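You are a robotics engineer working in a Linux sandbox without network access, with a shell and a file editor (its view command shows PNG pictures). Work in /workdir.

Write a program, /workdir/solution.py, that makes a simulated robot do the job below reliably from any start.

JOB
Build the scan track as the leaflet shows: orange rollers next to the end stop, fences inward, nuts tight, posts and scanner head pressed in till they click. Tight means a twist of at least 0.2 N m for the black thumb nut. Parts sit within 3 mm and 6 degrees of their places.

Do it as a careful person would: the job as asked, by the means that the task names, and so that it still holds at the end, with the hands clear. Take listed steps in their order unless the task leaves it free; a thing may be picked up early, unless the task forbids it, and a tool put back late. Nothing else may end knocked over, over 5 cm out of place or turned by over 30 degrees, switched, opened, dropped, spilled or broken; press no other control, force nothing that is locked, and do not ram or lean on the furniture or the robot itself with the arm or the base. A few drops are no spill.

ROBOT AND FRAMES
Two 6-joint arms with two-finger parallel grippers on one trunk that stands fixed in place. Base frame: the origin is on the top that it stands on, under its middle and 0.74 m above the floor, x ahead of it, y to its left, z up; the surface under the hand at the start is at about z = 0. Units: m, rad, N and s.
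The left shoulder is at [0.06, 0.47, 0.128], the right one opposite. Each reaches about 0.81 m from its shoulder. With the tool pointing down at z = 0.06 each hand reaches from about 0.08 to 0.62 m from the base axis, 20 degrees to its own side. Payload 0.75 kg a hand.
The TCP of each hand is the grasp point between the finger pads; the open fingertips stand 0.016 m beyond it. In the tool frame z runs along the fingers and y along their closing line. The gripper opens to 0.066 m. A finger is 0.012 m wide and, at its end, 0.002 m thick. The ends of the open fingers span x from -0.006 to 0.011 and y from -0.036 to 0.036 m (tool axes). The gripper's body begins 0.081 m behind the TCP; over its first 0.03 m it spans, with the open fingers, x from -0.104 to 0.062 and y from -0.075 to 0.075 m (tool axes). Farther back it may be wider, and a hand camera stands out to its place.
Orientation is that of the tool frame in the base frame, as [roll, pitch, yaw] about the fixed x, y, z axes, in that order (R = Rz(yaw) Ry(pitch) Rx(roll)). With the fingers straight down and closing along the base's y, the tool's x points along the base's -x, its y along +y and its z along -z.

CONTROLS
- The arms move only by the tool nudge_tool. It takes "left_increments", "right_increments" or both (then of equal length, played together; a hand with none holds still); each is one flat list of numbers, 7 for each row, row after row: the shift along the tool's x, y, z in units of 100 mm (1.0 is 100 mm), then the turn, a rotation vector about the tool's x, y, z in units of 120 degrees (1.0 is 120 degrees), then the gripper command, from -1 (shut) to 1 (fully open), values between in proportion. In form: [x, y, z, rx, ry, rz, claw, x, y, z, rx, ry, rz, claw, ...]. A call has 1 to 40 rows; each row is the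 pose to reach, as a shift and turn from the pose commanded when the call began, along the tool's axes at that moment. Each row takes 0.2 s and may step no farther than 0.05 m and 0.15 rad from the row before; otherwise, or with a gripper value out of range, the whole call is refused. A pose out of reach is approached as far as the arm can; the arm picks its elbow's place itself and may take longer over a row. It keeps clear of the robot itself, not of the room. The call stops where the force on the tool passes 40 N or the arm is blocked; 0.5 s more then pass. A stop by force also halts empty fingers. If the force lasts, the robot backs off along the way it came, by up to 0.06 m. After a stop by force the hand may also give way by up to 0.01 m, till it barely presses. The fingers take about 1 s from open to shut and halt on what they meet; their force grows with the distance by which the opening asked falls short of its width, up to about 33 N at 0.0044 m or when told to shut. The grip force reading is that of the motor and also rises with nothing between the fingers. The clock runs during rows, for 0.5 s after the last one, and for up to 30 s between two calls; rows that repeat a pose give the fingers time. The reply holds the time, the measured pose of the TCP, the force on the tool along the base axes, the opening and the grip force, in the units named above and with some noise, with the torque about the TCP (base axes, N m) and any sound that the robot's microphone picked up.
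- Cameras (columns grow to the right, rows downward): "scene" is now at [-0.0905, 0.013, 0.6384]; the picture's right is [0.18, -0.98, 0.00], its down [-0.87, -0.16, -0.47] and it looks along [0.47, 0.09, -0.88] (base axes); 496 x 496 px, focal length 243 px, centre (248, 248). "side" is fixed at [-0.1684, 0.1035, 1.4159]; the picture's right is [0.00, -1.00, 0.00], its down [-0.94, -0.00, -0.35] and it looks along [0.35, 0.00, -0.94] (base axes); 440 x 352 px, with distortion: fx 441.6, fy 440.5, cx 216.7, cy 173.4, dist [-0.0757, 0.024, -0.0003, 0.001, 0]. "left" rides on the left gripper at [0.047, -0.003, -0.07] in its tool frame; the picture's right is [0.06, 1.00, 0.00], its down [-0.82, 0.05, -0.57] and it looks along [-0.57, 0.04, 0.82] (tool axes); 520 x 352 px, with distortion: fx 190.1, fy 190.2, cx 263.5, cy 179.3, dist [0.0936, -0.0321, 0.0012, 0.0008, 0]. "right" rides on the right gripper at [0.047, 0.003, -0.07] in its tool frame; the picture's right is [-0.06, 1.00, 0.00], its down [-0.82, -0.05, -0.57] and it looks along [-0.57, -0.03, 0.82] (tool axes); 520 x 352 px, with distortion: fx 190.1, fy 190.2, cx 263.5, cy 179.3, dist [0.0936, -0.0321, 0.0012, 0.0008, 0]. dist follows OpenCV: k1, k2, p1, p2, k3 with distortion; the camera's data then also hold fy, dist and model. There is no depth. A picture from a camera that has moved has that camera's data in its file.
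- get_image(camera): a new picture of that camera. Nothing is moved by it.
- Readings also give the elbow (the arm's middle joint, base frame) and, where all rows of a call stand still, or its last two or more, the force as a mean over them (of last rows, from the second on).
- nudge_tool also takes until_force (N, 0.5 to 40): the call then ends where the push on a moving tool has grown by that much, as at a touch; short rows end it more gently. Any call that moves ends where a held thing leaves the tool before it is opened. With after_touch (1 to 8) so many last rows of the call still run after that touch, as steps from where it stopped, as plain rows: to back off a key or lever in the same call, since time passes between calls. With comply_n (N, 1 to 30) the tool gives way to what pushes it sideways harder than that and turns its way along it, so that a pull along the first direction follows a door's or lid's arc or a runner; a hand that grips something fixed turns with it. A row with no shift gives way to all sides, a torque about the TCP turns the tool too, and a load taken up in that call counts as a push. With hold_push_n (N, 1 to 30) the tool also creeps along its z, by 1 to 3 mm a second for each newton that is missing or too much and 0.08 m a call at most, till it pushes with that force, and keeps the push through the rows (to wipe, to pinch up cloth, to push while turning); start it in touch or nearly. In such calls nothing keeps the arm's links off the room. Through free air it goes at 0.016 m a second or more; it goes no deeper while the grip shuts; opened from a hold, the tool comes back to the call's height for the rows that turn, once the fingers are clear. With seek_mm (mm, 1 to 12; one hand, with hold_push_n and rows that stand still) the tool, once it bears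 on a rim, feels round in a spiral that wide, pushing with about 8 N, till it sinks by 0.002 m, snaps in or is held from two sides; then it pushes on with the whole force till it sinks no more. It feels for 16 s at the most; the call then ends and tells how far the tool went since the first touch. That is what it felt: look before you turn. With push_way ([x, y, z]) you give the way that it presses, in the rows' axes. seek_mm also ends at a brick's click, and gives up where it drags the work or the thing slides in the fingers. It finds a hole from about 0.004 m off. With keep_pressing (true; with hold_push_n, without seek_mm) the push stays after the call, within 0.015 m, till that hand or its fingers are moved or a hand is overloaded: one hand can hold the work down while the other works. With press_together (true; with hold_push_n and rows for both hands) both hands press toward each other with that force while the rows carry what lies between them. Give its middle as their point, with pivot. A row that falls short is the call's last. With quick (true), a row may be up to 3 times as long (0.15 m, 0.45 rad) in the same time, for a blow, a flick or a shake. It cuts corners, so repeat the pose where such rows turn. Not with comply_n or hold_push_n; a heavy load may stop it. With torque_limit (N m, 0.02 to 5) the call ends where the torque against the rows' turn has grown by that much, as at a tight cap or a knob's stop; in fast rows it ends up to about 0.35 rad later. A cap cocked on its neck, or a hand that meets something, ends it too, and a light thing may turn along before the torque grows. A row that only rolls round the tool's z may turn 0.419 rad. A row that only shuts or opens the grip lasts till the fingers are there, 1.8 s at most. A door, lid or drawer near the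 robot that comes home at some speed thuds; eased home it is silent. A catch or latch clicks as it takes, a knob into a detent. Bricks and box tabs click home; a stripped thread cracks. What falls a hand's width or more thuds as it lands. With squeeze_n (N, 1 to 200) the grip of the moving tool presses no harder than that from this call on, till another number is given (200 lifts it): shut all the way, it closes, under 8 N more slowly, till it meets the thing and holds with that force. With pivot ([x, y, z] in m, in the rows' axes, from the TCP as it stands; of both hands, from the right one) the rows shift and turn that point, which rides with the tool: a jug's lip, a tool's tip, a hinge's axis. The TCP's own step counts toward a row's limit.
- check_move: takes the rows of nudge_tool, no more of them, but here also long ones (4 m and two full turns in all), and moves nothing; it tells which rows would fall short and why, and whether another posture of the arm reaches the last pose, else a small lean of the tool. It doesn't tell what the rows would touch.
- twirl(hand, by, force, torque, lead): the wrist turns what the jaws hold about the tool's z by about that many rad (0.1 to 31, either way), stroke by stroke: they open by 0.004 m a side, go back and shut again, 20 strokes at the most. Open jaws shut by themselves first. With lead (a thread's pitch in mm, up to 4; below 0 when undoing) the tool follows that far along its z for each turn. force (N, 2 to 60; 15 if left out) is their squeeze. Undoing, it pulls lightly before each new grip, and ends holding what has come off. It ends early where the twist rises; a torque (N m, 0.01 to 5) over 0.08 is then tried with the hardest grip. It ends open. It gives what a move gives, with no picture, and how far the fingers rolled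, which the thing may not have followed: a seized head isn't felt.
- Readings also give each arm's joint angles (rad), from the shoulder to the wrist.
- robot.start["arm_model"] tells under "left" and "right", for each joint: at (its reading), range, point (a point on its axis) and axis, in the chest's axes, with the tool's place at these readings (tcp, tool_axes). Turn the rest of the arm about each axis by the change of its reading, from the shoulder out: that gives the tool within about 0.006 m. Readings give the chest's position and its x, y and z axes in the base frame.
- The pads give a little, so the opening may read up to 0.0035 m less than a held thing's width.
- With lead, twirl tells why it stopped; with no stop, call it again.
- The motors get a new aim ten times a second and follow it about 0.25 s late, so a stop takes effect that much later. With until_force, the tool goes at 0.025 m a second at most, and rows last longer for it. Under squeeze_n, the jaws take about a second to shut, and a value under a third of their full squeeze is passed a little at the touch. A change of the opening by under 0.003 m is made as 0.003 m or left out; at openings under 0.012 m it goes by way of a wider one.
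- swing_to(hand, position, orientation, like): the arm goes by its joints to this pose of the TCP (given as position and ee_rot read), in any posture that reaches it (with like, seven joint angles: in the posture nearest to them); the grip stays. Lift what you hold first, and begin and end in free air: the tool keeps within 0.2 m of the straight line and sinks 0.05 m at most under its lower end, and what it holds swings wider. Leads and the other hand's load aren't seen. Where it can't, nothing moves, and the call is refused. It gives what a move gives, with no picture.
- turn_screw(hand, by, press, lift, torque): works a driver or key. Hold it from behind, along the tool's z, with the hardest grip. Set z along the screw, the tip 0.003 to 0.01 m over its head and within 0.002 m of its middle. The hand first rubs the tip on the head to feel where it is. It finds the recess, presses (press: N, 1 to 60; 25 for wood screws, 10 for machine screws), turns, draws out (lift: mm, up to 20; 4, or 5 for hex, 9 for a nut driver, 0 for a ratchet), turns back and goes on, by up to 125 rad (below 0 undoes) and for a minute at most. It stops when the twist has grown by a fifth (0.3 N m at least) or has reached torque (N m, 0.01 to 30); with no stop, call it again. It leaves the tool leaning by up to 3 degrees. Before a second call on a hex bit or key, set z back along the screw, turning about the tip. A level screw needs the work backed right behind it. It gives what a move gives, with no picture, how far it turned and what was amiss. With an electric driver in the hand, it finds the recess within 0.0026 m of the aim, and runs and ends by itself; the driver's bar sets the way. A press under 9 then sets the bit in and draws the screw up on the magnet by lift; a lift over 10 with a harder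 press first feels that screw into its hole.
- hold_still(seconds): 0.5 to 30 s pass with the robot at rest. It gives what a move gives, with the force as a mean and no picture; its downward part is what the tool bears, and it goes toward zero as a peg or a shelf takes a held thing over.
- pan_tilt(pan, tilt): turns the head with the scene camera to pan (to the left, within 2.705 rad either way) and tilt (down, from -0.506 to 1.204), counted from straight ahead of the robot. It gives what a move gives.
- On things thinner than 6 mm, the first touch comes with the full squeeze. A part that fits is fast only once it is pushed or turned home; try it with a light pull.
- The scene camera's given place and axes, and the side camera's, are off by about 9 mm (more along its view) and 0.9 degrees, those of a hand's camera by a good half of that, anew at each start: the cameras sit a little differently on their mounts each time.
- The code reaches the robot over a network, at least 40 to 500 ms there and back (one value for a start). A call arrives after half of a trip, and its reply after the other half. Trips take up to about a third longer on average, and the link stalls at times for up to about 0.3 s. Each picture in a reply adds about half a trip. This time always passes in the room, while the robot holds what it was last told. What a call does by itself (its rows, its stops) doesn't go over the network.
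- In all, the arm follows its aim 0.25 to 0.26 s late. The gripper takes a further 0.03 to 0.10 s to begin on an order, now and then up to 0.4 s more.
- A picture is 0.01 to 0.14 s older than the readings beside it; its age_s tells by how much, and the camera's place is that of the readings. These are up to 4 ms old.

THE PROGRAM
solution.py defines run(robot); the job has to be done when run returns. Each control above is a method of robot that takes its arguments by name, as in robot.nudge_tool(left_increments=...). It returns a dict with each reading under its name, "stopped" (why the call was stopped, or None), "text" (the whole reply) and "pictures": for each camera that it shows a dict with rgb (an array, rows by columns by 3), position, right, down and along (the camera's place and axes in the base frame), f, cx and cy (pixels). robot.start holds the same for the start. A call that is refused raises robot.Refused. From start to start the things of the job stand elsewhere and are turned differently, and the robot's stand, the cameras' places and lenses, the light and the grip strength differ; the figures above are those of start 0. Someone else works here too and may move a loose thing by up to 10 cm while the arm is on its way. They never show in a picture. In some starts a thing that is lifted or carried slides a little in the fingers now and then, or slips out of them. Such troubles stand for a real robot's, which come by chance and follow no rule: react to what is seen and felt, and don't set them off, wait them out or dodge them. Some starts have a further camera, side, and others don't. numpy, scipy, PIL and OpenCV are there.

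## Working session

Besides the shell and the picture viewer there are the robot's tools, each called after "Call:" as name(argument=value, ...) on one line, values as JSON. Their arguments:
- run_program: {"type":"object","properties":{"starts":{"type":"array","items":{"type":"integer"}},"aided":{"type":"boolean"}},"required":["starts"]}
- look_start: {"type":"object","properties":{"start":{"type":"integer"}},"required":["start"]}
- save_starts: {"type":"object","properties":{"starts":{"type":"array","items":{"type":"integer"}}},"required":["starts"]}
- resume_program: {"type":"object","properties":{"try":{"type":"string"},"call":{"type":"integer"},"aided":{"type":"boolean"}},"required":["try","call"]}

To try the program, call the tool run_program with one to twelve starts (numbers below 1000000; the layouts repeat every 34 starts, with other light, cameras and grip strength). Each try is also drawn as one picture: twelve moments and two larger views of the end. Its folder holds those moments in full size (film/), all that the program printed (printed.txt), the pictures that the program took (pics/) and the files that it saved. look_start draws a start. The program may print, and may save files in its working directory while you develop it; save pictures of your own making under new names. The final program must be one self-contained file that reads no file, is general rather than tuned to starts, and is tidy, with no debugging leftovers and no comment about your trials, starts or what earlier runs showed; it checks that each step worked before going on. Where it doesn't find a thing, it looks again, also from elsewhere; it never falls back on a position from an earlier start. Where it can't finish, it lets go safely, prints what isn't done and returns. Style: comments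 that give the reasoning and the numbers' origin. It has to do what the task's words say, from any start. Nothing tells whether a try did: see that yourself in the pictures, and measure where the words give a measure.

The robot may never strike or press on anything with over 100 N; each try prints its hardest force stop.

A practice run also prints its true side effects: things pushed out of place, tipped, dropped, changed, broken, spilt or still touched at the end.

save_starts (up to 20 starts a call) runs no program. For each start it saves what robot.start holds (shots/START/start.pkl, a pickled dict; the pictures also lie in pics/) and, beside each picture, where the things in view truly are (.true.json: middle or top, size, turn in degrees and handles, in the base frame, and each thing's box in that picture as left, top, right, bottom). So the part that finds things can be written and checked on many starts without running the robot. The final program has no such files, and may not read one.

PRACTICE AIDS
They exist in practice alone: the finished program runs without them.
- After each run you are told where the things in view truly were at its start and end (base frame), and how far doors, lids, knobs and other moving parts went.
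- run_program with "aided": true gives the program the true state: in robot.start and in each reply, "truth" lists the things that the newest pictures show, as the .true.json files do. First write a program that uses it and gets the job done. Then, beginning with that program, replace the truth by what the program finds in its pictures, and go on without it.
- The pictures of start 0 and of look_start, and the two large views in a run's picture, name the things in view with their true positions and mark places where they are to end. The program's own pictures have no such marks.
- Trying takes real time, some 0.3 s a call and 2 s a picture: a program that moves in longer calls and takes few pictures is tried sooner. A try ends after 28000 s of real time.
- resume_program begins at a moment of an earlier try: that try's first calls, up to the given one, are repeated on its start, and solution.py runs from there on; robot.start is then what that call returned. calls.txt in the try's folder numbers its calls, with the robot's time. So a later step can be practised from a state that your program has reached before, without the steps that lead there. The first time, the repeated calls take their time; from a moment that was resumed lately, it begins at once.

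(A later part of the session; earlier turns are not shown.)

```bash
cd /workdir && cat src/30_kit.py src/40_bench.py
```

```text
# ----------------------------------------------------------------------------------- the kit
# All sizes were measured on the parts, by fitting these shapes to calibrated pictures.

SLOTS = -159 + 48 * np.arange(7)        # the rollers' pockets along the frame; +x is the end stop's end
STOP_SLOT, MIDDLE = 169, -15            # the rails and the posts' ears are centred on MIDDLE
WALL_TOP, WALL_LINE, EAR_TOP, EAR_LINE, AXLES = 40, 76, 27.5, 106, 33
STUDS = lattice((MIDDLE - 120, MIDDLE + 120), (-WALL_LINE, WALL_LINE))
TRAY_PLACES, TRAY_AXLES, STAND_PLACES = 46 * np.arange(-3, 4), 24, (-62, 0, 62)
RAIL_BASE, POST_SHOULDER, BEAM_SOCKET, STAND_TOP = 5, 114.5, 16, 19.5
FINGERTIP, NUT_GRASP = 16, 20           # beyond the TCP; and the TCP over a nut's foot, which keeps the tips clear
HALF_TURNS = turn(Z, [0, np.pi])
ALL_ROUND = turn(Z, np.arange(24) * 15 * DEG)
ROLLER_SEATS = shift(SLOTS, 0, AXLES) @ turn(Z, np.pi / 2)


class Kind:
    """What all things of one kind share."""

    has_ends = False            # whether a half turn makes a difference
    rests = [np.eye(4)]         # how it can lie on the table
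    alike = np.eye(4)[None]     # turns that leave it the same
    most_turned = np.pi         # how far it may be turned from the base's axes
    easy_tilt = 20 * DEG        # a tilt of the tool that does little harm at its seat
    off_middle = 0.0            # how far toward the camera's side it is best held, so that one end shows
    skews = []                  # turns (degrees about its axes) that the closing fingers may give it
    shelves, table_cost = [], 0.0       # places on the frame to set it down at; what the table costs, if it will do
    probes = np.zeros((1, 3))   # points that tell whether it sits in its seat
    wrist = (0.0, 2.0)          # the wrist's angle at the seat: best within the second number of the first
    pressed = None              # how it is pressed home, if it is
    slide = 0                   # how far along its length a guess by colour may be off
    least_found = 0.12          # scores below which it counts as not found, or not measured
    least_fit = 0.25

    def __init__(self, name, **traits):
        self.name, self.shape, self.patches = name, Shape(), []
        vars(self).update(traits)

    def paint(self, colour, weight, *axes):
        """Points that show a colour, or with a negative weight, points around it that do not."""
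        self.patches.append((colour, weight, lattice(*axes) if len(axes) == 3 else axes[0]))

    def overlap(self, pose, others):
        """Whether the origins of other poses lie within this one's outline, seen from above."""
        corners = np.array([middle + side * (half + radius + 5) for middle, half, radius in self.shape.blocks for side in (1, -1)])
        offset = (others[..., :3, 3] - pose[:3, 3]) * [1, 1, 0] @ pose[:3, :3]
        return ((offset > corners.min(0)) & (offset < corners.max(0))).all(-1)


def circle(radius, height, count=12):
    angles = np.arange(count) * 2 * np.pi / count
    return np.c_[radius * np.cos(angles), radius * np.sin(angles), np.full(count, height)]


def grasps(places, tilts, depth=0.0, yaw=0.0):
    """Tool poses in a part's frame: over each place, tilted about the closing line, held off by depth."""
    return np.array([shift(*place) @ turn(Z, yaw) @ turn(Y, tilt * DEG) @ DOWN @ shift(z=-depth)
                     for place in places for tilt in tilts])


def pressing(name, height, width, spare):
    """A push with the fingers' ends on a face at this height; tilted, they bear on it with one edge."""
    tilts = np.arange(-30, 31, 5)
    kind = Kind(name, alike=ALL_ROUND, width=width, spare=spare)
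    kind.grasps = shift(z=height) @ turn(Y, tilts * DEG) @ DOWN @ shift(np.interp(tilts, (-10, 10), (-8, 1)), 0, -FINGERTIP)
    return kind


def make_frame():
    kind = Kind("frame", has_ends=True, rests=[shift(z=5)], least_found=0.2, least_fit=0.3)      # on 5 mm feet
    shape, top = kind.shape, WALL_TOP
    for x in (-185, 185):
        shape.line((x, -64, 1.5), (x, 64, 1.5))
        shape.line((x, -88, 0), (x, 88, 0))
    shape.block((-185, -88, 0), (185, 88, 2))
    for side in (1, -1):
        inner, line, outer = 64 * side, WALL_LINE * side, 88 * side
        shape.solid(lattice((-185, 185), (line, outer), (0, top)))
        shape.block((-185, inner, 0), (185, outer, top))
        shape.line((-185, outer, 0), (-185, outer, top), (185, outer, top), (185, outer, 0), (-185, outer, 0))
        for x in (-185, 185):
            shape.line((x, outer, top), (x, inner, top), (x, inner, 1.5))
        last, last_lip = -185, -185
        for x, half, bottom in [(x, 4.4, 29) for x in SLOTS] + [(STOP_SLOT, 3.5, 3)]:
            lip = half + 2      # each pocket's mouth has a 2 mm chamfer
            tooth = ((last, 0), (last, top - 2), (last_lip, top), (x - lip, top), (x - half, top - 2), (x - half, 0))
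            shape.solid([(u, y, z) for y in (inner, line) for u, z in tooth])
            shape.solid(lattice((x - half, x + half), (inner, line), (0, bottom)))
            shape.line((last_lip, inner, top), (x - lip, inner, top), (x - lip, line, top), (x + lip, line, top), (x + lip, inner, top))
            shape.line((x - half, line, top - 2), (x - half, inner, top - 2), (x - half, inner, bottom),
                       (x + half, inner, bottom), (x + half, inner, top - 2), (x + half, line, top - 2))
            last, last_lip = x + half, x + lip
        shape.solid(lattice((last_lip, 185), (inner, line), (0, top)))
        shape.line((last_lip, inner, top), (185, inner, top))
        shape.box((MIDDLE - 16, outer, 0), (MIDDLE + 16, 122 * side, EAR_TOP))
        shape.ring((MIDDLE, EAR_LINE * side, EAR_TOP), 5)
    for x, y in STUDS:
        shape.rod((x, y, top), 3, 14.5)
    kind.paint("blue", 1, spread(-175, 175, 35), (-80, -40, 0, 40, 80), [2])
    kind.paint("blue", -0.5, (-205, 205), spread(-60, 60, 30), [0])
    return kind


def make_roller(colour):
    """Its axis is x."""
    kind = Kind(colour + " roller", rests=[shift(z=14)], width=28, spare=9, first_touch=11)
    kind.shape.rod((-60.5, 0, 0), 14, 121, X)
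    kind.shape.rod((-74.5, 0, 0), 3.8, 149, X)
    kind.paint(colour, 1, spread(-54, 54, 12), (-7, 0, 7), [0])
    kind.alike = (HALF_TURNS[:, None] @ turn(X, np.arange(-40, 41, 5) * DEG)).reshape(-1, 4, 4)
    kind.grasps = grasps(lattice((-25, -12, 0, 15, 28), [0], [0]), range(-30, 31, 5), depth=6)
    kind.off_middle, kind.probes = 15, lattice((-70, 70), [0], [0])
    kind.shelves, kind.table_cost = ROLLER_SEATS, 15.0      # on the table it might roll away
    return kind


def make_stop():
    kind = Kind("end stop", alike=HALF_TURNS, width=20, spare=14, first_touch=38)
    kind.shape.box((-10, -61.25, 0), (10, 61.25, 66))
    for side in (1, -1):
        kind.shape.box((-3, 61.25 * side, 1.5), (3, 74.5 * side, 38))
    kind.paint("red", 1, (-7, 7), spread(-56, 56, 16), spread(6, 62, 14))
    kind.grasps = grasps(lattice([0], (-35, -15, 0, 15, 35), [56]), range(-40, 41, 5), yaw=np.pi / 2)
    kind.off_middle, kind.probes = 15, lattice([0], (-68, 68), [38])
    kind.skews = [(0, roll, yaw) for roll in (-10, 0, 10) for yaw in range(-45, 46, 15)]
    return kind


def make_rail():
    """Its length is x; the fence stands on the +y edge and is what the fingers hold."""
    kind = Kind("rail", has_ends=True, width=6, spare=16, first_touch=15, slide=60)
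    shape = kind.shape
    shape.box((-165, -12, 0), (165, 12, RAIL_BASE))
    for x in (-120, 120):
        shape.ring((x, 0, RAIL_BASE), 4.5)
    fence = ((-85, RAIL_BASE), (-70, 30), (70, 30), (85, RAIL_BASE))
    for y in (6, 12):
        shape.line(*[(x, y, z) for x, z in fence])
    shape.solid([(x, y, z) for x, z in fence for y in (6, 12)])
    shape.block((-80, 6, 0), (80, 12, 30))
    kind.paint("yellow", 0.6, spread(-158, 158, 20), (-7, 7), [3])
    kind.paint("yellow", 0.4, spread(-65, 65, 13), [9], (15, 26))
    one_way = grasps(lattice((-55, -35, -15, 15, 35, 55), [9], [26]), range(-35, 36, 5))
    kind.grasps = np.r_[one_way, one_way @ turn(Z, np.pi)]
    kind.off_middle, kind.probes = 35, lattice((-120, 120), [0], [0])
    kind.skews = [(roll, 0, 0) for roll in range(-20, 21, 5)]
    kind.shelves = shift(MIDDLE - 8, [-20, 0, 20], AXLES + 14)[:, None] @ HALF_TURNS       # along the rollers' tops
    kind.shelves = kind.shelves.reshape(-1, 4, 4)
    return kind


def make_nut():
    kind = Kind("nut", alike=ALL_ROUND, easy_tilt=1.1 * DEG, width=25.5, spare=12, first_touch=9.5)
    kind.wrist = (-2.3, 0.3)                # wound back, so that the first stroke is a long one
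    kind.shape.rod((0, 0, 3), 12.7, 10)     # twelve-sided; its hub lies hidden below
    kind.shape.block((-6, -6, 0), (6, 6, 3))
    kind.shape.ring((0, 0, 13), 4.1)
    kind.paint("black", 1, np.r_[circle(8, 11), circle(8, 5)])
    kind.paint("black", -1, circle(26, 6))
    kind.grasps = grasps([(0, 0, NUT_GRASP)], (-30, -20, -10, -4, 0, 4, 10, 20, 30))
    return kind


def make_post():
    """Its origin is where it bears on the stand or the ear; a peg lies below, the beam's pin on top."""
    kind = Kind("post", alike=ALL_ROUND, table_cost=None, width=16, spare=18, first_touch=16, least_fit=0.2)
    kind.shape.rod((0, 0, 0), 8, POST_SHOULDER)
    kind.shape.rod((0, 0, POST_SHOULDER), 4.8, 15, rims=(1,))
    kind.paint("steel", 1, [0], [0], spread(5, 110, 8))
    kind.grasps = grasps([(0, 0, 85)], range(-60, 61, 5))
    kind.probes = lattice([0], [0], (0, 60))
    # The smooth post slides through the fingers at about 20 N. Shut on the pin, they bear on its shoulder.
    kind.pressed = pressing("post", POST_SHOULDER + 2, width=9.6, spare=16)
    return kind


def make_beam():
    kind = Kind("beam", alike=HALF_TURNS, width=32, spare=14, first_touch=16, slide=40)
    kind.shape.box((-122, -16, 0), (122, 16, 10))
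    kind.shape.rod((0, 0, 10), 12.5, BEAM_SOCKET - 10)
    kind.shape.ring((0, 0, BEAM_SOCKET), 8)
    for x in (-EAR_LINE, EAR_LINE):
        kind.shape.ring((x, 0, 10), 5.5)
    kind.paint("black", 1, np.r_[spread(-116, -24, 13), spread(24, 116, 13)], (-10, 10), [6])
    kind.paint("black", -1, spread(-130, 130, 26), (-30, 30), [5])
    kind.grasps = grasps(lattice(range(-60, 61, 20), [0], [18]), range(-40, 41, 5))
    kind.probes = lattice((-EAR_LINE, EAR_LINE), [0], [0])
    return kind


def make_head():
    """Its origin is where it bears on the stand or the socket; its spigot lies below."""
    kind = Kind("scanner head", alike=ALL_ROUND, table_cost=None, width=42, spare=14, first_touch=14)
    kind.shape.rod((0, 0, 0), 21, 27.5)
    kind.shape.ring((0, 0, 29.5), 8.3)
    kind.paint("green", 0.5, circle(3, 30, 6))
    kind.paint("white", 0.5, circle(15, 27))
    kind.grasps = grasps([(0, 0, 14)], range(-55, 56, 5), depth=5)
    kind.pressed = pressing("scanner head", 27.5 + 2, width=0, spare=26)       # open, to either side of its lamp
    return kind


def make_tray(filled):
    """The rollers' tray; its length is x. It is looked for with its rollers in it."""
    kind = Kind("tray")
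    for side in (1, -1):
        kind.shape.box((-152, 64 * side, 0), (152, 74 * side, 27))
    kind.shape.box((-152, -64, 0), (152, 64, 4))
    for x in TRAY_PLACES if filled else ():
        kind.shape.rod((x, -60.5, TRAY_AXLES), 14, 121, Y)
    kind.paint("wood", 0.7, spread(-146, 146, 15), (-70, 70), [22])
    kind.paint("wood", 0.3, (-148, 148), (-70, 70), (8, 22))
    kind.paint("wood", -0.4, (-166, 166), (-70, 70), [14])
    kind.paint("table", -0.6, spread(-140, 140, 23), (-50, 0, 50), [15])
    return kind


def make_stand(filled):
    """The stand of the posts and the scanner head; its length is y. It is looked for with them in it."""
    kind = Kind("stand")
    kind.shape.box((-22, -80, 0), (22, 80, STAND_TOP))
    kind.paint("wood", 0.7, (-17, 17), (-74, -48, -36, 36, 48, 74), [12])
    kind.paint("wood", -0.7, (-55, 55), spread(-80, 80, 40), [10])
    if filled:
        kind.shape.rod((0, 0, STAND_TOP), 21, 27.5)
        kind.shape.ring((0, 0, STAND_TOP + 29.5), 8.3)
        for y in STAND_PLACES[::2]:
            kind.shape.rod((0, y, STAND_TOP), 8, POST_SHOULDER, rims=())
        kind.paint("green", 0.3, circle(3, STAND_TOP + 30, 6))
    return kind


def make_leaflet():
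    """An A3 sheet that leans back by 30 degrees; z runs up the sheet and +x into its prop."""
    kind = Kind("leaflet", rests=[turn(Y, 30.5 * DEG)], most_turned=0.7, least_found=0.1)
    kind.shape.line((0, -210, 0), (0, -210, 297), (0, 210, 297), (0, 210, 0), (0, -210, 0))
    for z in (95, 181, 266):
        kind.shape.line((0, -202, z), (0, 202, z))
    for y in (-101, 0, 101):
        kind.shape.line((0, y, 95), (0, y, 266))
    kind.shape.block((0, -210, 0), (100, 210, 297))
    # The frame as drawn in the first step, bare paper around it, and the red end in three later views.
    kind.paint("blue", 0.5, np.array([(0, y, 216 + 0.25 * (y - 150) + z) for y in range(120, 181, 15) for z in (-8, 8)]))
    kind.paint("blue", -0.5, [0], (120, 150, 180), (176, 280))
    kind.paint("red", 0.5, np.array([(0, -185, 218), (0, -187, 226), (0, -16, 34), (0, -8, 26), (0, -170, 35), (0, -170, 55)]))
    return kind


FRAME, STEEL, ORANGE, STOP = make_frame(), make_roller("steel"), make_roller("orange"), make_stop()
RAIL, NUT, POST, BEAM, HEAD = make_rail(), make_nut(), make_post(), make_beam(), make_head()
TRAY, FULL_TRAY, STAND, FULL_STAND = make_tray(False), make_tray(True), make_stand(False), make_stand(True)
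LEAFLET = make_leaflet()

# The leaflet's steps in its order: each kind with its seats on the frame. A rail's fence faces inward.
BEAM_SEAT = shift(MIDDLE, 0, EAR_TOP + POST_SHOULDER) @ turn(Z, np.pi / 2)
STEPS = ((STEEL, ROLLER_SEATS[:5]), (ORANGE, ROLLER_SEATS[5:]), (STOP, [shift(STOP_SLOT, 0, 2)]),
         (RAIL, shift(MIDDLE, [-WALL_LINE, WALL_LINE], WALL_TOP) @ HALF_TURNS),
         (NUT, shift(*STUDS.T, WALL_TOP + RAIL_BASE)), (POST, shift(MIDDLE, [-EAR_LINE, EAR_LINE], EAR_TOP)),
         (BEAM, [BEAM_SEAT]), (HEAD, [BEAM_SEAT @ shift(z=BEAM_SOCKET)]))

# A finger's cross-sections, from pictures at several openings: z, x from and to, and thickness.
FINGER = np.array([(FINGERTIP, -2, 9.5, 2), (-12, -9, 15, 12), (-40, -17, 21.5, 23), (-48, -20, 28, 25),
                   (-61, -23, 26, 25), (-68, -23, 22, 25)])


def finger_solids(gap):
    return [np.array([(x, side * (gap / 2 + y), z) for z, low, high, thickness in pair
                      for x in (low, high) for y in (max(0, -0.07 * z), thickness)])
            for side in (1, -1) for pair in zip(FINGER[:-1], FINGER[1:])]


# --------------------------------------------------------------------------------- the bench

# Deviations (side, height, yaw, tilt) of a thing that lies flat where an overview showed it, of one
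# that was just measured or set down, and of one that may have come to rest on something else.
AT_REST, JUST_SEEN, ASKEW = (5, 1.5, 2.5, 0.4), (2, 1.5, 1.5, 0.4), (5, 5, 4, 4)


class Part:
    """A thing on the bench. Its pose is kept relative to its carrier: another part, an arm or none."""

    def __init__(self, kind, pose, carrier=None):
        self.kind, self.seated = kind, False
        self.doubt = AT_REST        # how well its pose is known
        self.failures = []          # the arms and grasps that have not worked
        self.put(pose, carrier)

    def put(self, pose, carrier):
        self.carrier = carrier
        self.local = invert(carrier.pose) @ pose if carrier else pose

    @property
    def pose(self):
        return self.carrier.pose @ self.local if self.carrier else self.local

    def update(self, pose):
        self.put(pose, self.carrier)


def balls(radius, *axes):
    centres = lattice(*axes)
    return np.c_[centres, np.full(len(centres), radius)]


# The hand as balls (x, y, z, radius), from its stated size and from pictures: the fingers' slide,
# the two camera housings, and the wrist. The forearm's balls are given from the wrist back.
HAND_BALLS = np.r_[balls(16, (-24, 0, 24), spread(-64, 64, 18), [-93]), balls(19, (-91, -69, -47), (-12, 12), (-96, -112)),
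                   balls(15, (43, 53), [0], (-73, -87)), balls(38, [0], [0], (-135, -165)), balls(58, [0], [0], [-200])]
FOREARM_BALLS = balls(42, [0], [0], spread(-300, -60, 40))


def hand_balls(gap, held=None):
    """The hand with its fingers, and with what it holds, given as (shape, pose in the tool's frame)."""
    heights = np.array([FINGERTIP, 9, 3, -4, -12, -21, -30, -40, -48, -58, -68])
    low, high, thickness = (np.interp(-heights, -FINGER[:, 0], FINGER[:, k]) for k in (1, 2, 3))
    fingers = [(x, side * (gap / 2 + y), heights[k], 0) for k in range(len(heights)) for side in (1, -1)
               for x in (low[k], (low[k] + high[k]) / 2, high[k]) for y in (0, thickness[k])]
    return np.r_[HAND_BALLS, fingers, shape_balls(*held) if held else np.zeros((0, 4))]


def shape_balls(shape, pose):
    some = np.concatenate([balls(radius, *[spread(m - h, m + h, 15) if h < 7 else np.linspace(m - h, m + h, 2 + int(h / 8))
                                           for m, h in zip(middle, half)]) for middle, half, radius in shape.blocks])
    return np.c_[apply(pose, some[:, :3]), some[:, 3]]


class Obstacles:
    """The rounded boxes of some things, given as (shape, pose), and the table."""

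    def __init__(self, things):
        blocks = [(invert(pose @ shift(*middle)), half, radius) for shape, pose in things for middle, half, radius in shape.blocks]
        self.frames, self.halves, self.radii = map(np.array, zip(*blocks))

    def distances(self, points, some=slice(None)):
        frames = self.frames[some, :3]
        out = np.abs(frames[..., :3] @ points.T + frames[..., 3:]) - self.halves[some, :, None]
        return np.sqrt((np.maximum(out, 0) ** 2).sum(1)) + np.minimum(out.max(1), 0) - self.radii[some, None]

    def clearance(self, centres, radii, table=True):
        """For each set of balls, the least distance to anything; more than 80 mm is not told exactly."""
        least = []
        for each in np.reshape(centres, (-1, len(radii), 3)):
            middle = each.mean(0, keepdims=True)
            near = self.distances(middle)[:, 0] < (norm(each - middle) + radii).max() + 80
            least.append(min((self.distances(each, near) - radii).min(initial=80),
                             (each[:, 2] - radii).min() if table else np.inf))
        return np.array(least)


def arm_balls(arm, joints, hand):
    links = arm.links(joints)
    return (np.concatenate([apply(links[-1], hand[:, :3]), apply(links[3], FOREARM_BALLS[:, :3])], -2),
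            np.r_[hand[:, 3], FOREARM_BALLS[:, 3]])


def within_reach(points):
    """Where the job's things can lie: ahead of the trunk, between the arms' feet and their reach."""
    return (points[:, 0] > -70) & (points[:, 0] < 760) & (np.abs(points[:, 1]) < 600)


class Bench:
    """What is known of the things on the table, and moves that keep clear of them."""

    def __init__(self, robot):
        self.robot = robot
        self.arms = [Arm(robot, hand) for hand in ("left", "right")]
        self.parts, self.greys = [], {}
        self.wary = False           # whether something lies at an unknown place
        self.scene_error = np.eye(4)
        self.anywhere = Shape()     # the layer that a lost part may lie in
        self.anywhere.block((-1000, -1000, -500), (1000, 1000, 70))
        # The head's pole, which leans back, and the arms' feet, as the pictures show them.
        self.trunk = Shape()
        self.trunk.rod((0, 0, -45), 45, 90)
        for z in range(60, 600, 80):
            self.trunk.block((-0.2 * z - 30, -22, z - 55), (-0.2 * z + 30, 22, z + 55), 15)
        for arm in self.arms:
            for half, height in (((102, 45), 20), ((45, 102), 20), ((76, 76), 20)):
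                self.trunk.box(np.r_[arm.foot[:2, 3] - half, 0], np.r_[arm.foot[:2, 3] + half, height])
            self.trunk.rod(np.r_[arm.foot[:2, 3], -70], 70, 260)

    def of_kind(self, *kinds):
        return [part for part in self.parts if part.kind in kinds]

    def held_by(self, arm):
        return next((part for part in self.parts if part.carrier is arm), None)

    def others(self, *left_out):
        return [(part.kind.shape, part.pose) for part in self.parts if part not in left_out]

    def obstacles(self, *left_out):
        return Obstacles(self.others(*left_out) + [(self.trunk, np.eye(4))] + [(self.anywhere, np.eye(4))] * self.wary)

    def picture(self, camera):
        data = self.robot.get_image(camera=camera)["pictures"][camera]
        arm = next((arm for arm in self.arms if arm.hand == camera), None)
        if arm:
            arm.joints = solve_joints(arm.foot, camera_pose(data) @ invert(arm.mount))
            picture = Picture(data, arm.camera())
            picture.hide(arm.pose, finger_solids(arm.gap), 4)
        else:
            picture = Picture(data, camera_pose(data) @ (self.scene_error if camera == "scene" else np.eye(4)))
            cube = lattice(*[(-0.8, 0.8)] * 3)
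            picture.hide(np.eye(4), [middle + (half + 0.8 * radius) * cube / 0.8 for middle, half, radius in self.trunk.blocks
                                     if middle[2] < 50], 0)
            for each in self.arms:
                centres, radii = arm_balls(each, each.joints, np.r_[HAND_BALLS, balls(25, [0], (-40, 40), (-10, -50))])
                picture.hide(np.eye(4), [centre + radius * cube for centre, radius in zip(centres, radii)], 3)
        if camera not in self.greys:
            self.greys[camera] = picture.table_grey()
        picture.grey = self.greys[camera]
        return picture

    def route(self, arm, goal):
        """Joints to pass on the way to the goal: straight if that is clear, else over the lowest clear detour."""
        part = self.held_by(arm)
        hand = hand_balls(max(arm.gap, arm.opening), part and (part.kind.shape, part.local))
        obstacles = self.obstacles(part)
        ends = np.array([arm.joints, goal])
        tools = arm.tool(ends)
        room = obstacles.clearance(*arm_balls(arm, ends, hand))

        def shortfalls(path):
            """By how much a path misses the clearance it should have, and the clearance it must have."""
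            joints = np.concatenate([np.linspace(a, b, 3 + int(np.abs(b - a).max() / 0.04))
                                     for a, b in zip([arm.joints] + path, path)])
            clear = obstacles.clearance(*arm_balls(arm, joints, hand))
            # 30 mm cover the sag and the cut corners well; the ends may be tighter, as they are.
            from_ends = apart(arm.tool(joints)[:, None], tools)
            return [(np.minimum(most, (room - 2 + slope * from_ends).min(1)) - clear).max() for most, slope in ((30, 0.3), (12, 0.1))]

        def paths():
            yield [goal]
            climbs = []
            for lift in (0, 35, 70, 110, 160, 220):
                tops = [arm.solve_leaning(raised(tool, tools[:, 2, 3].max() + lift - tool[2, 3])) for tool in tools]
                if all(top is not None for top in tops):
                    climbs.append(tops)
                    yield tops + [goal]
            random = np.random.default_rng(0)
            for _ in range(60 if climbs else 0):
                up, down = climbs[random.integers(len(climbs))]
                via = up + random.uniform(size=6) * (down - up) + random.normal(size=6) * [0.25, 0.25, 0.25, 0.1, 0.2, 0.6]
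                yield [up, np.clip(via, LOWEST_JOINTS, HIGHEST_JOINTS), down, goal]

        tried = []
        for path in paths():
            wished, needed = shortfalls(path)
            if wished <= 0:
                return path
            if needed <= 0:
                tried.append((wished + 0.1 * len(tried), path))
        if not tried:
            raise Trouble(f"no clear way for the {arm.hand} arm")
        return min(tried, key=lambda entry: entry[0])[1]

    def travel(self, arm, goal):
        """Bring an arm to these joints through free air, with the other one out of the way."""
        for other in self.arms:
            if other is not arm:
                self.park(other)
        arm.fix_aim()
        arm.sweep(self.route(arm, goal), 0.6 if self.held_by(arm) else 1.0)

    def park(self, arm):
        if np.abs(arm.joints - arm.parking).max() > 0.1:
            arm.fix_aim()
            arm.sweep(self.route(arm, arm.parking), 1.0)

    def viewpoints(self, arm, targets, nearest, farthest):
        """Postures of all sorts, well clear of everything, that point the hand's camera at one target each."""
        random, count = np.random.default_rng(0), len(targets)
        cameras = (turn(Z, random.uniform(-np.pi, np.pi, count)) @ turn(Y, random.uniform(-0.6, 0.9, count))
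                   @ turn(X, random.uniform(-0.5, 0.5, count)) @ DOWN @ arm.mount)
        cameras[:, :3, 3] = targets - cameras[:, :3, 2] * random.uniform(nearest, farthest, (count, 1))
        joints, allowed = arm.solve(cameras @ invert(arm.mount))
        joints = joints[allowed & (arm.tool(joints)[:, 2, 3] > 150) & (cameras[:, 2, 2] < -0.7)][:200]
        return joints[self.obstacles().clearance(*arm_balls(arm, joints, hand_balls(OPEN))) > 70] if len(joints) else joints
```

```bash
cd /workdir && cat src/45_plan.py src/50_survey.py
```

```text
# ---------------------------------------------------------------------------------- planning

STAND_OFF = 60          # the hand looks from this far behind its grasp
HOVER = 18              # and carries a part to this height over its first touch
RELAY_COST = 10         # what setting a part down on the way is worth, in the costs below
UNCHECKED = 1.5         # the cost put on a grasp whose clearance is not yet known


def lift_from(kind, carrier):
    """How far a part must go straight up from a carrier, or from the table, to be free."""
    return HOVER + (kind.first_touch if carrier else 5)


class Site:
    """What it costs one arm to hold a part at some poses: by pose, by grasp, and by way of applying the grasp.

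    The ways are the turns that leave the part alike. Where it is picked off the table, they also
    include askew ones: the closing fingers then turn the part into line.
    """

    def __init__(self, bench, arm, part, poses, lift, wanted=slice(None), askew=False, seat=False, kind=None):
        kind = self.kind = kind or part.kind
        easy_tilt, (best_wrist, easy_wrist) = (kind.easy_tilt, kind.wrist) if seat else (Kind.easy_tilt, Kind.wrist)
        self.arm, self.obstacles, self.poses = arm, bench.obstacles(part), np.reshape(poses, (-1, 4, 4))
        skews = np.array([(0, 0, 0)] + (kind.skews if askew else []))
        pivots = shift(*(kind.grasps @ shift(z=4))[:, :3, 3].T)[:, None]
        holds = pivots @ from_step(np.c_[0 * skews, skews * DEG]) @ invert(pivots) @ kind.grasps[:, None]
        self.holds = (kind.alike[:, None] @ holds[:, None]).reshape(len(kind.grasps), -1, 4, 4)
        self.skews = np.tile(skews, (len(kind.alike), 1))
        tools = self.poses[:, None, None] @ self.holds[wanted]
        joints, allowed = arm.solve(np.array([tools, raised(tools, lift), tools @ shift(z=-STAND_OFF)]))
        # Upright tools, bent elbows and wrists with room to roll are best. Costs of 1 are slight.
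        costs = ((np.arccos(np.clip(-tools[..., 2, 2], -1, 1)) / easy_tilt) ** 2
                 + (np.maximum(0.85 - joints[..., 2].min(0), 0) / 0.2) ** 2
                 + (np.maximum(np.abs(joints[0, ..., 5] - best_wrist) - easy_wrist, 0) / 0.6) ** 2
                 + ((self.skews / [10, 10, 18]) ** 2).sum(1) + self.skews.any(1))
        self.costs = np.full((len(self.poses),) + self.holds.shape[:2], np.inf)
        self.costs[:, wanted] = np.where(allowed.all(0), costs + UNCHECKED, np.inf)
        for failed_arm, grasp in part.failures:
            self.costs += 3 * (failed_arm is arm) * (np.abs(kind.grasps - grasp).max((1, 2)) < 0.2)[:, None]
        # A part that was measured a little below the table has the table there.
        self.outline = shape_balls(part.kind.shape, np.eye(4))
        self.least, self.checked = self.costs.min(2), np.zeros(self.costs.shape, bool)

    def usable(self):
        return np.isfinite(self.least).any(0)

    def best(self, place, grasp):
        """The index of the best way, the tool's pose on the part, and the opening that clears the part."""
        index = place % len(self.poses), grasp, self.costs[place % len(self.poses), grasp].argmin()
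        opening = self.kind.width + self.kind.spare + 0.7 * abs(self.skews[index[2], Z])
        return index, self.holds[index[1:]], min(opening, OPEN)

    def check(self, place, grasp):
        """Add the cost of being near other things, which is slow to reckon. True if it was known already."""
        index, hold, opening = self.best(place, grasp)
        if self.checked[index]:
            return True
        joints, _ = self.arm.solve(self.poses[index[0]] @ hold @ shift(z=np.array([0, -12, -30, -STAND_OFF])))
        centres, radii = arm_balls(self.arm, joints, hand_balls(opening))
        room = self.obstacles.clearance(centres, radii, table=False).min()
        table = min(0, (apply(self.poses[index[0]], self.outline[:, :3])[:, 2] - self.outline[:, 3]).min())
        blocked = min(room, (centres[..., 2] - radii).min() - table) < 1
        # The hand's body and the forearm are less exactly known than the fingers.
        room = min(room, self.obstacles.clearance(centres[:, radii > 0], radii[radii > 0]).min() / 2)
        self.costs[index] += np.inf if blocked else (max(7 - room, 0) / 2.2) ** 2 - UNCHECKED
        self.checked[index], self.least[index[:2]] = True, self.costs[index[:2]].min()
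        return False


class Move:
    """One arm's way to carry a part to a goal: the grasp, and the tool's pose on the part at both ends."""

    def __init__(self, cost, start, end, place, grasp):
        self.cost, self.arm, self.grasp, self.place = cost, start.arm, start.kind.grasps[grasp], place
        _, self.pick, self.opening = start.best(place, grasp)
        index, self.drop, _ = end.best(place, grasp)
        self.goal, self.carrier, self.final = end.poses[index[0]], None, True


def cheapest(part, *stages, extra=0.0):
    """The first move of the best plan. Each stage lists a pair of sites for each arm; stages share a place."""
    kind = stages[0][0][0].kind
    camera_side = kind.grasps[:, :2, X] / norm(kind.grasps[:, :2, X])[:, None]
    liking = (((kind.grasps[:, :2, 3] * camera_side).sum(1) - kind.off_middle) / 30) ** 2
    body_room = Obstacles([(part.kind.shape, np.eye(4))]).clearance(apply(kind.grasps, HAND_BALLS[:, :3]), HAND_BALLS[:, 3], table=False)
    liking[body_room < 4] = np.inf
    while True:
        totals = [np.array([start.least + end.least + liking for start, end in stage]) for stage in stages]
        sums = extra + sum(total.min((0, 2)) for total in totals)
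        place = sums.argmin()
        if sums[place] == np.inf:
            return None
        choices = [np.unravel_index(total[:, place].argmin(), total[:, place].shape) for total in totals]
        if all([site.check(place, grasp) for stage, (arm, grasp) in zip(stages, choices) for site in stage[arm]]):
            return Move(sums[place], *stages[0][choices[0][0]], place, choices[0][1])


def shelves(bench, part):
    """Free places to set a part down for another grasp: their poses, costs and carriers."""
    kind, frame = part.kind, bench.of_kind(FRAME)[0]
    places = [(frame.pose @ pose, 1.0, frame) for pose in kind.shelves]
    if kind.table_cost is not None:
        yaws = np.arange(0, 360 if kind.has_ends else 1 if kind is NUT else 180, 30) * DEG
        places += [(shift(x, y) @ turn(Z, yaw) @ kind.rests[0], kind.table_cost, None)
                   for x, y, yaw in lattice(range(150, 520, 25), range(-275, 276, 25), yaws)]
    if not places:
        return places
    poses, outline = np.array([place[0] for place in places]), shape_balls(kind.shape, np.eye(4))
    outline = outline[::1 + len(outline) // 60]
    frame_aside, everything = bench.obstacles(part, frame), bench.obstacles(part)
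    free = []
    for (pose, cost, carrier), centres in zip(places, apply(poses, outline[:, :3])):
        if carrier and frame_aside.clearance(centres, outline[:, 3], table=False) > -1.5:
            free.append((pose, cost, carrier))
    on_table = np.array([place[2] is None for place in places])
    room = everything.clearance(apply(poses[on_table], outline[:, :3]), outline[:, 3], table=False)
    free += [(pose, kind.table_cost + (max(35 - gap, 0) / 15) ** 2, None) for pose, gap in zip(poses[on_table], room) if gap > 10]
    return sorted(free, key=lambda place: place[1])[:400]


def plan(bench, part, seat):
    """The next move that brings a part to its seat: straight there, or to a place from which it goes on."""
    frame = bench.of_kind(FRAME)[0]
    starts = [Site(bench, arm, part, part.pose, lift_from(part.kind, part.carrier), askew=not part.carrier) for arm in bench.arms]
    ends = [Site(bench, arm, part, frame.pose @ seat, lift_from(part.kind, frame), seat=True) for arm in bench.arms]
    move = cheapest(part, list(zip(starts, ends)))
    if move:
        move.carrier = frame
    places = shelves(bench, part) if not move or move.cost > RELAY_COST else []
    if places and any(start.usable().any() for start in starts):
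        poses, costs, carriers = zip(*places)
        middles = [Site(bench, arm, part, poses, lift_from(part.kind, frame), start.usable() | end.usable())
                   for arm, start, end in zip(bench.arms, starts, ends)]
        relay = cheapest(part, list(zip(starts, middles)), list(zip(middles, ends)), extra=RELAY_COST + np.array(costs))
        if relay and (not move or relay.cost < move.cost):
            move = relay
            move.carrier, move.final = carriers[relay.place], False
    return move


def plan_press(bench, part):
    sites = [Site(bench, arm, part, part.pose, 0, kind=part.kind.pressed) for arm in bench.arms]
    return cheapest(part, list(zip(sites, sites)))


# -------------------------------------------------------------------- survey and calibration

HEAD_VIEWS = ((0.1, 1.0), (0.55, 1.0), (-0.4, 1.0), (0.1, 1.2))     # pan and tilt; the first shows the whole bench


def overviews(bench):
    """Pictures of the whole bench with the arms parked: from the head, turned several ways, and from the side."""
    for arm in bench.arms:
        bench.park(arm)
    for pan, tilt in HEAD_VIEWS:
        bench.robot.pan_tilt(pan=pan, tilt=tilt)
        yield bench.picture("scene")
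    if "side" in bench.robot.start["pictures"]:
        yield bench.picture("side")


def spot(bench, picture, kind, count):
    """Add up to count things of a kind that the picture shows and that are not yet known."""
    flat = [part for part in bench.parts if part.kind in (FRAME, TRAY, STAND, LEAFLET, BEAM, kind)]

    def free(points):
        taken = [part.kind.overlap(part.pose, shift(*points.T)) for part in flat]
        return within_reach(points) & ~np.any(taken, axis=0)

    for fit in detect(picture, {TRAY: FULL_TRAY, STAND: FULL_STAND}.get(kind, kind), count, free, bench.others()):
        part = Part(kind, fit.pose)
        bench.parts.append(part)
        contents = []
        if kind is TRAY:
            poses = fit.pose @ shift(TRAY_PLACES, 0, TRAY_AXLES) @ turn(Z, np.pi / 2)
            ranks = np.argsort(np.argsort(-colour_score(picture, ORANGE, poses)))
            contents = [(ORANGE if rank < 2 else STEEL, pose) for rank, pose in zip(ranks, poses)]
        if kind is STAND:
            contents = [(POST if y else HEAD, fit.pose @ shift(0, y, STAND_TOP)) for y in STAND_PLACES]
        bench.parts += [Part(each, pose, part) for each, pose in contents]


def survey(bench):
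    """Find everything, the large things first, so that the small ones are not looked for on them."""
    bench.parts = []
    wanted = ((FRAME, 1), (LEAFLET, 1), (TRAY, 1), (STAND, 1), (RAIL, 2), (STOP, 1), (BEAM, 1), (NUT, 4))
    for picture in overviews(bench):
        for kind, count in wanted:
            if len(bench.of_kind(kind)) < count:
                spot(bench, picture, kind, count - len(bench.of_kind(kind)))
        if all(len(bench.of_kind(kind)) == count for kind, count in wanted):
            break
    if not bench.of_kind(FRAME):
        raise Trouble("the track frame was not found")


class Calibration:
    """Both arms' errors and the frame's place (x, y, yaw), fitted to the hand cameras' views of the frame."""

    def __init__(self, bench):
        self.bench, self.frame = bench, bench.of_kind(FRAME)[0]
        self.surveyed = shift(*self.frame.pose[:2, 3]) @ turn(Z, np.arctan2(*self.frame.pose[1::-1, 0])) @ FRAME.rests[0]
        self.scale = np.r_[ARM_DOUBT, ARM_DOUBT, 12, 12, 2 * DEG]
        self.state, self.covariance = np.zeros(len(self.scale)), np.eye(len(self.scale))
        self.views = {arm: [] for arm in bench.arms}

    def unpack(self, state):
        values = state * self.scale
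        errors = dict(zip(self.bench.arms, np.split(values[:-3], 2)))
        return errors, self.surveyed @ shift(*values[-3:-1]) @ turn(Z, values[-1])

    def frame_in_camera(self, arm, joints, state):
        errors, frame = self.unpack(state)
        return invert(arm.camera(joints, errors[arm])) @ frame

    def slopes(self, arm, joints):
        """How the frame's pose in the camera depends on the state."""
        here = self.frame_in_camera(arm, joints, self.state)
        return np.stack([step_between(here, self.frame_in_camera(arm, joints, self.state + nudge)) / 0.01
                         for nudge in 0.01 * np.eye(len(self.state))], -1)

    def misses(self, state):
        misses = [state]
        for arm, views in self.views.items():
            if views:
                joints, seen, weights = map(np.array, zip(*views))
                steps = (weights @ step_between(seen, self.frame_in_camera(arm, joints, state))[..., None])[..., 0]
                # A view that fits none of the others loses its say.
                misses.append((steps / (1 + (steps ** 2).sum(1, keepdims=True) / 40) ** 0.25).ravel())
        return np.concatenate(misses)

    def view(self, arm, joints):
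        self.bench.travel(arm, joints)
        picture = self.bench.picture(arm.hand)
        slopes = self.slopes(arm, arm.joints)
        floor = doubt(self.frame.pose, 0.35, 0.35, 0.1, 0.1)       # what the error model leaves unexplained
        fit = measure(picture, FRAME, self.frame.pose, 1.5 * slopes @ self.covariance @ slopes.T + 9 * floor,
                      self.bench.others(self.frame))
        if fit.score < FRAME.least_fit:
            return
        noise = np.linalg.inv(fit.information + 1e-6 * np.eye(6)) + floor
        self.views[arm].append((arm.joints, invert(picture.pose) @ fit.pose, np.linalg.cholesky(np.linalg.inv(noise)).T))
        result = least_squares(self.misses, self.state, method="lm", xtol=1e-3)
        self.state, self.covariance = result.x, np.linalg.inv(result.jac.T @ result.jac)
        errors, frame = self.unpack(self.state)
        self.frame.update(frame)
        for each, error in errors.items():
            each.error = error

    def run(self, wanted=8):
        for arm in self.bench.arms:
            targets = apply(self.frame.pose, np.random.default_rng(1).uniform(-1, 1, (1500, 3)) * [110, 50, 0])
            joints = self.bench.viewpoints(arm, targets, 230, 400)
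            for _ in range(2 * wanted):
                if len(self.views[arm]) == wanted or not len(joints):
                    break
                # Take the view that tells most, for the least travel.
                slopes = self.slopes(arm, joints) / np.repeat([0.5, 0.15 * DEG], 3)[:, None]
                gain = np.linalg.slogdet(np.eye(6) + slopes @ self.covariance @ np.swapaxes(slopes, 1, 2))[1]
                best = np.argmax(gain - 0.3 * np.abs(joints - arm.joints).max(1))
                self.view(arm, joints[best])
                joints = np.delete(joints, best, 0)
            if len(self.views[arm]) < wanted / 2:
                raise Trouble(f"the {arm.hand} arm could not be calibrated")


def calibrate(bench):
    """Calibrate the arms on the frame, then the head's camera on the frame as the arms found it."""
    Calibration(bench).run()
    frame = bench.of_kind(FRAME)[0]
    picture = next(overviews(bench))
    fit = measure(picture, FRAME, frame.pose, doubt(frame.pose, 14, 12, 2.5, 1.2))
    if fit.score > FRAME.least_fit:
        bench.scene_error = invert(picture.pose) @ frame.pose @ invert(fit.pose) @ picture.pose


def close_views(bench, places):
    """Pictures of these places from the hand that is nearer to each."""
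    for place in places:
        for arm in sorted(bench.arms, key=lambda arm: norm(arm.foot[:3, 3] - place)):
            joints = bench.viewpoints(arm, np.tile(place, (600, 1)), 280, 380)
            if len(joints):
                # Steep views hide least, and the fingers leave the upper part of the picture free.
                arm.opening = OPEN
                bench.travel(arm, joints[np.argmin(arm.camera(joints)[:, 2, 2] + 0.05 * np.abs(joints - arm.joints).max(1))])
                yield bench.picture(arm.hand)
                break


def search(bench, kind, count, hint=None):
    """Look all over the bench till count things of a kind are known, first where one was last seen."""
    near = [] if hint is None else [hint * [1, 1, 0]]
    everywhere = sorted(lattice((150, 450), (-450, -150, 150, 450), [0]), key=lambda place: sum(norm(place - each) for each in near))
    bench.wary = True
    try:
        for picture in itertools.chain(close_views(bench, near), overviews(bench), close_views(bench, everywhere)):
            spot(bench, picture, kind, count - len(bench.of_kind(kind)))
            if len(bench.of_kind(kind)) >= count:
                return
    finally:
        bench.wary = False
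    raise Trouble(f"a {kind.name} was not found")
```

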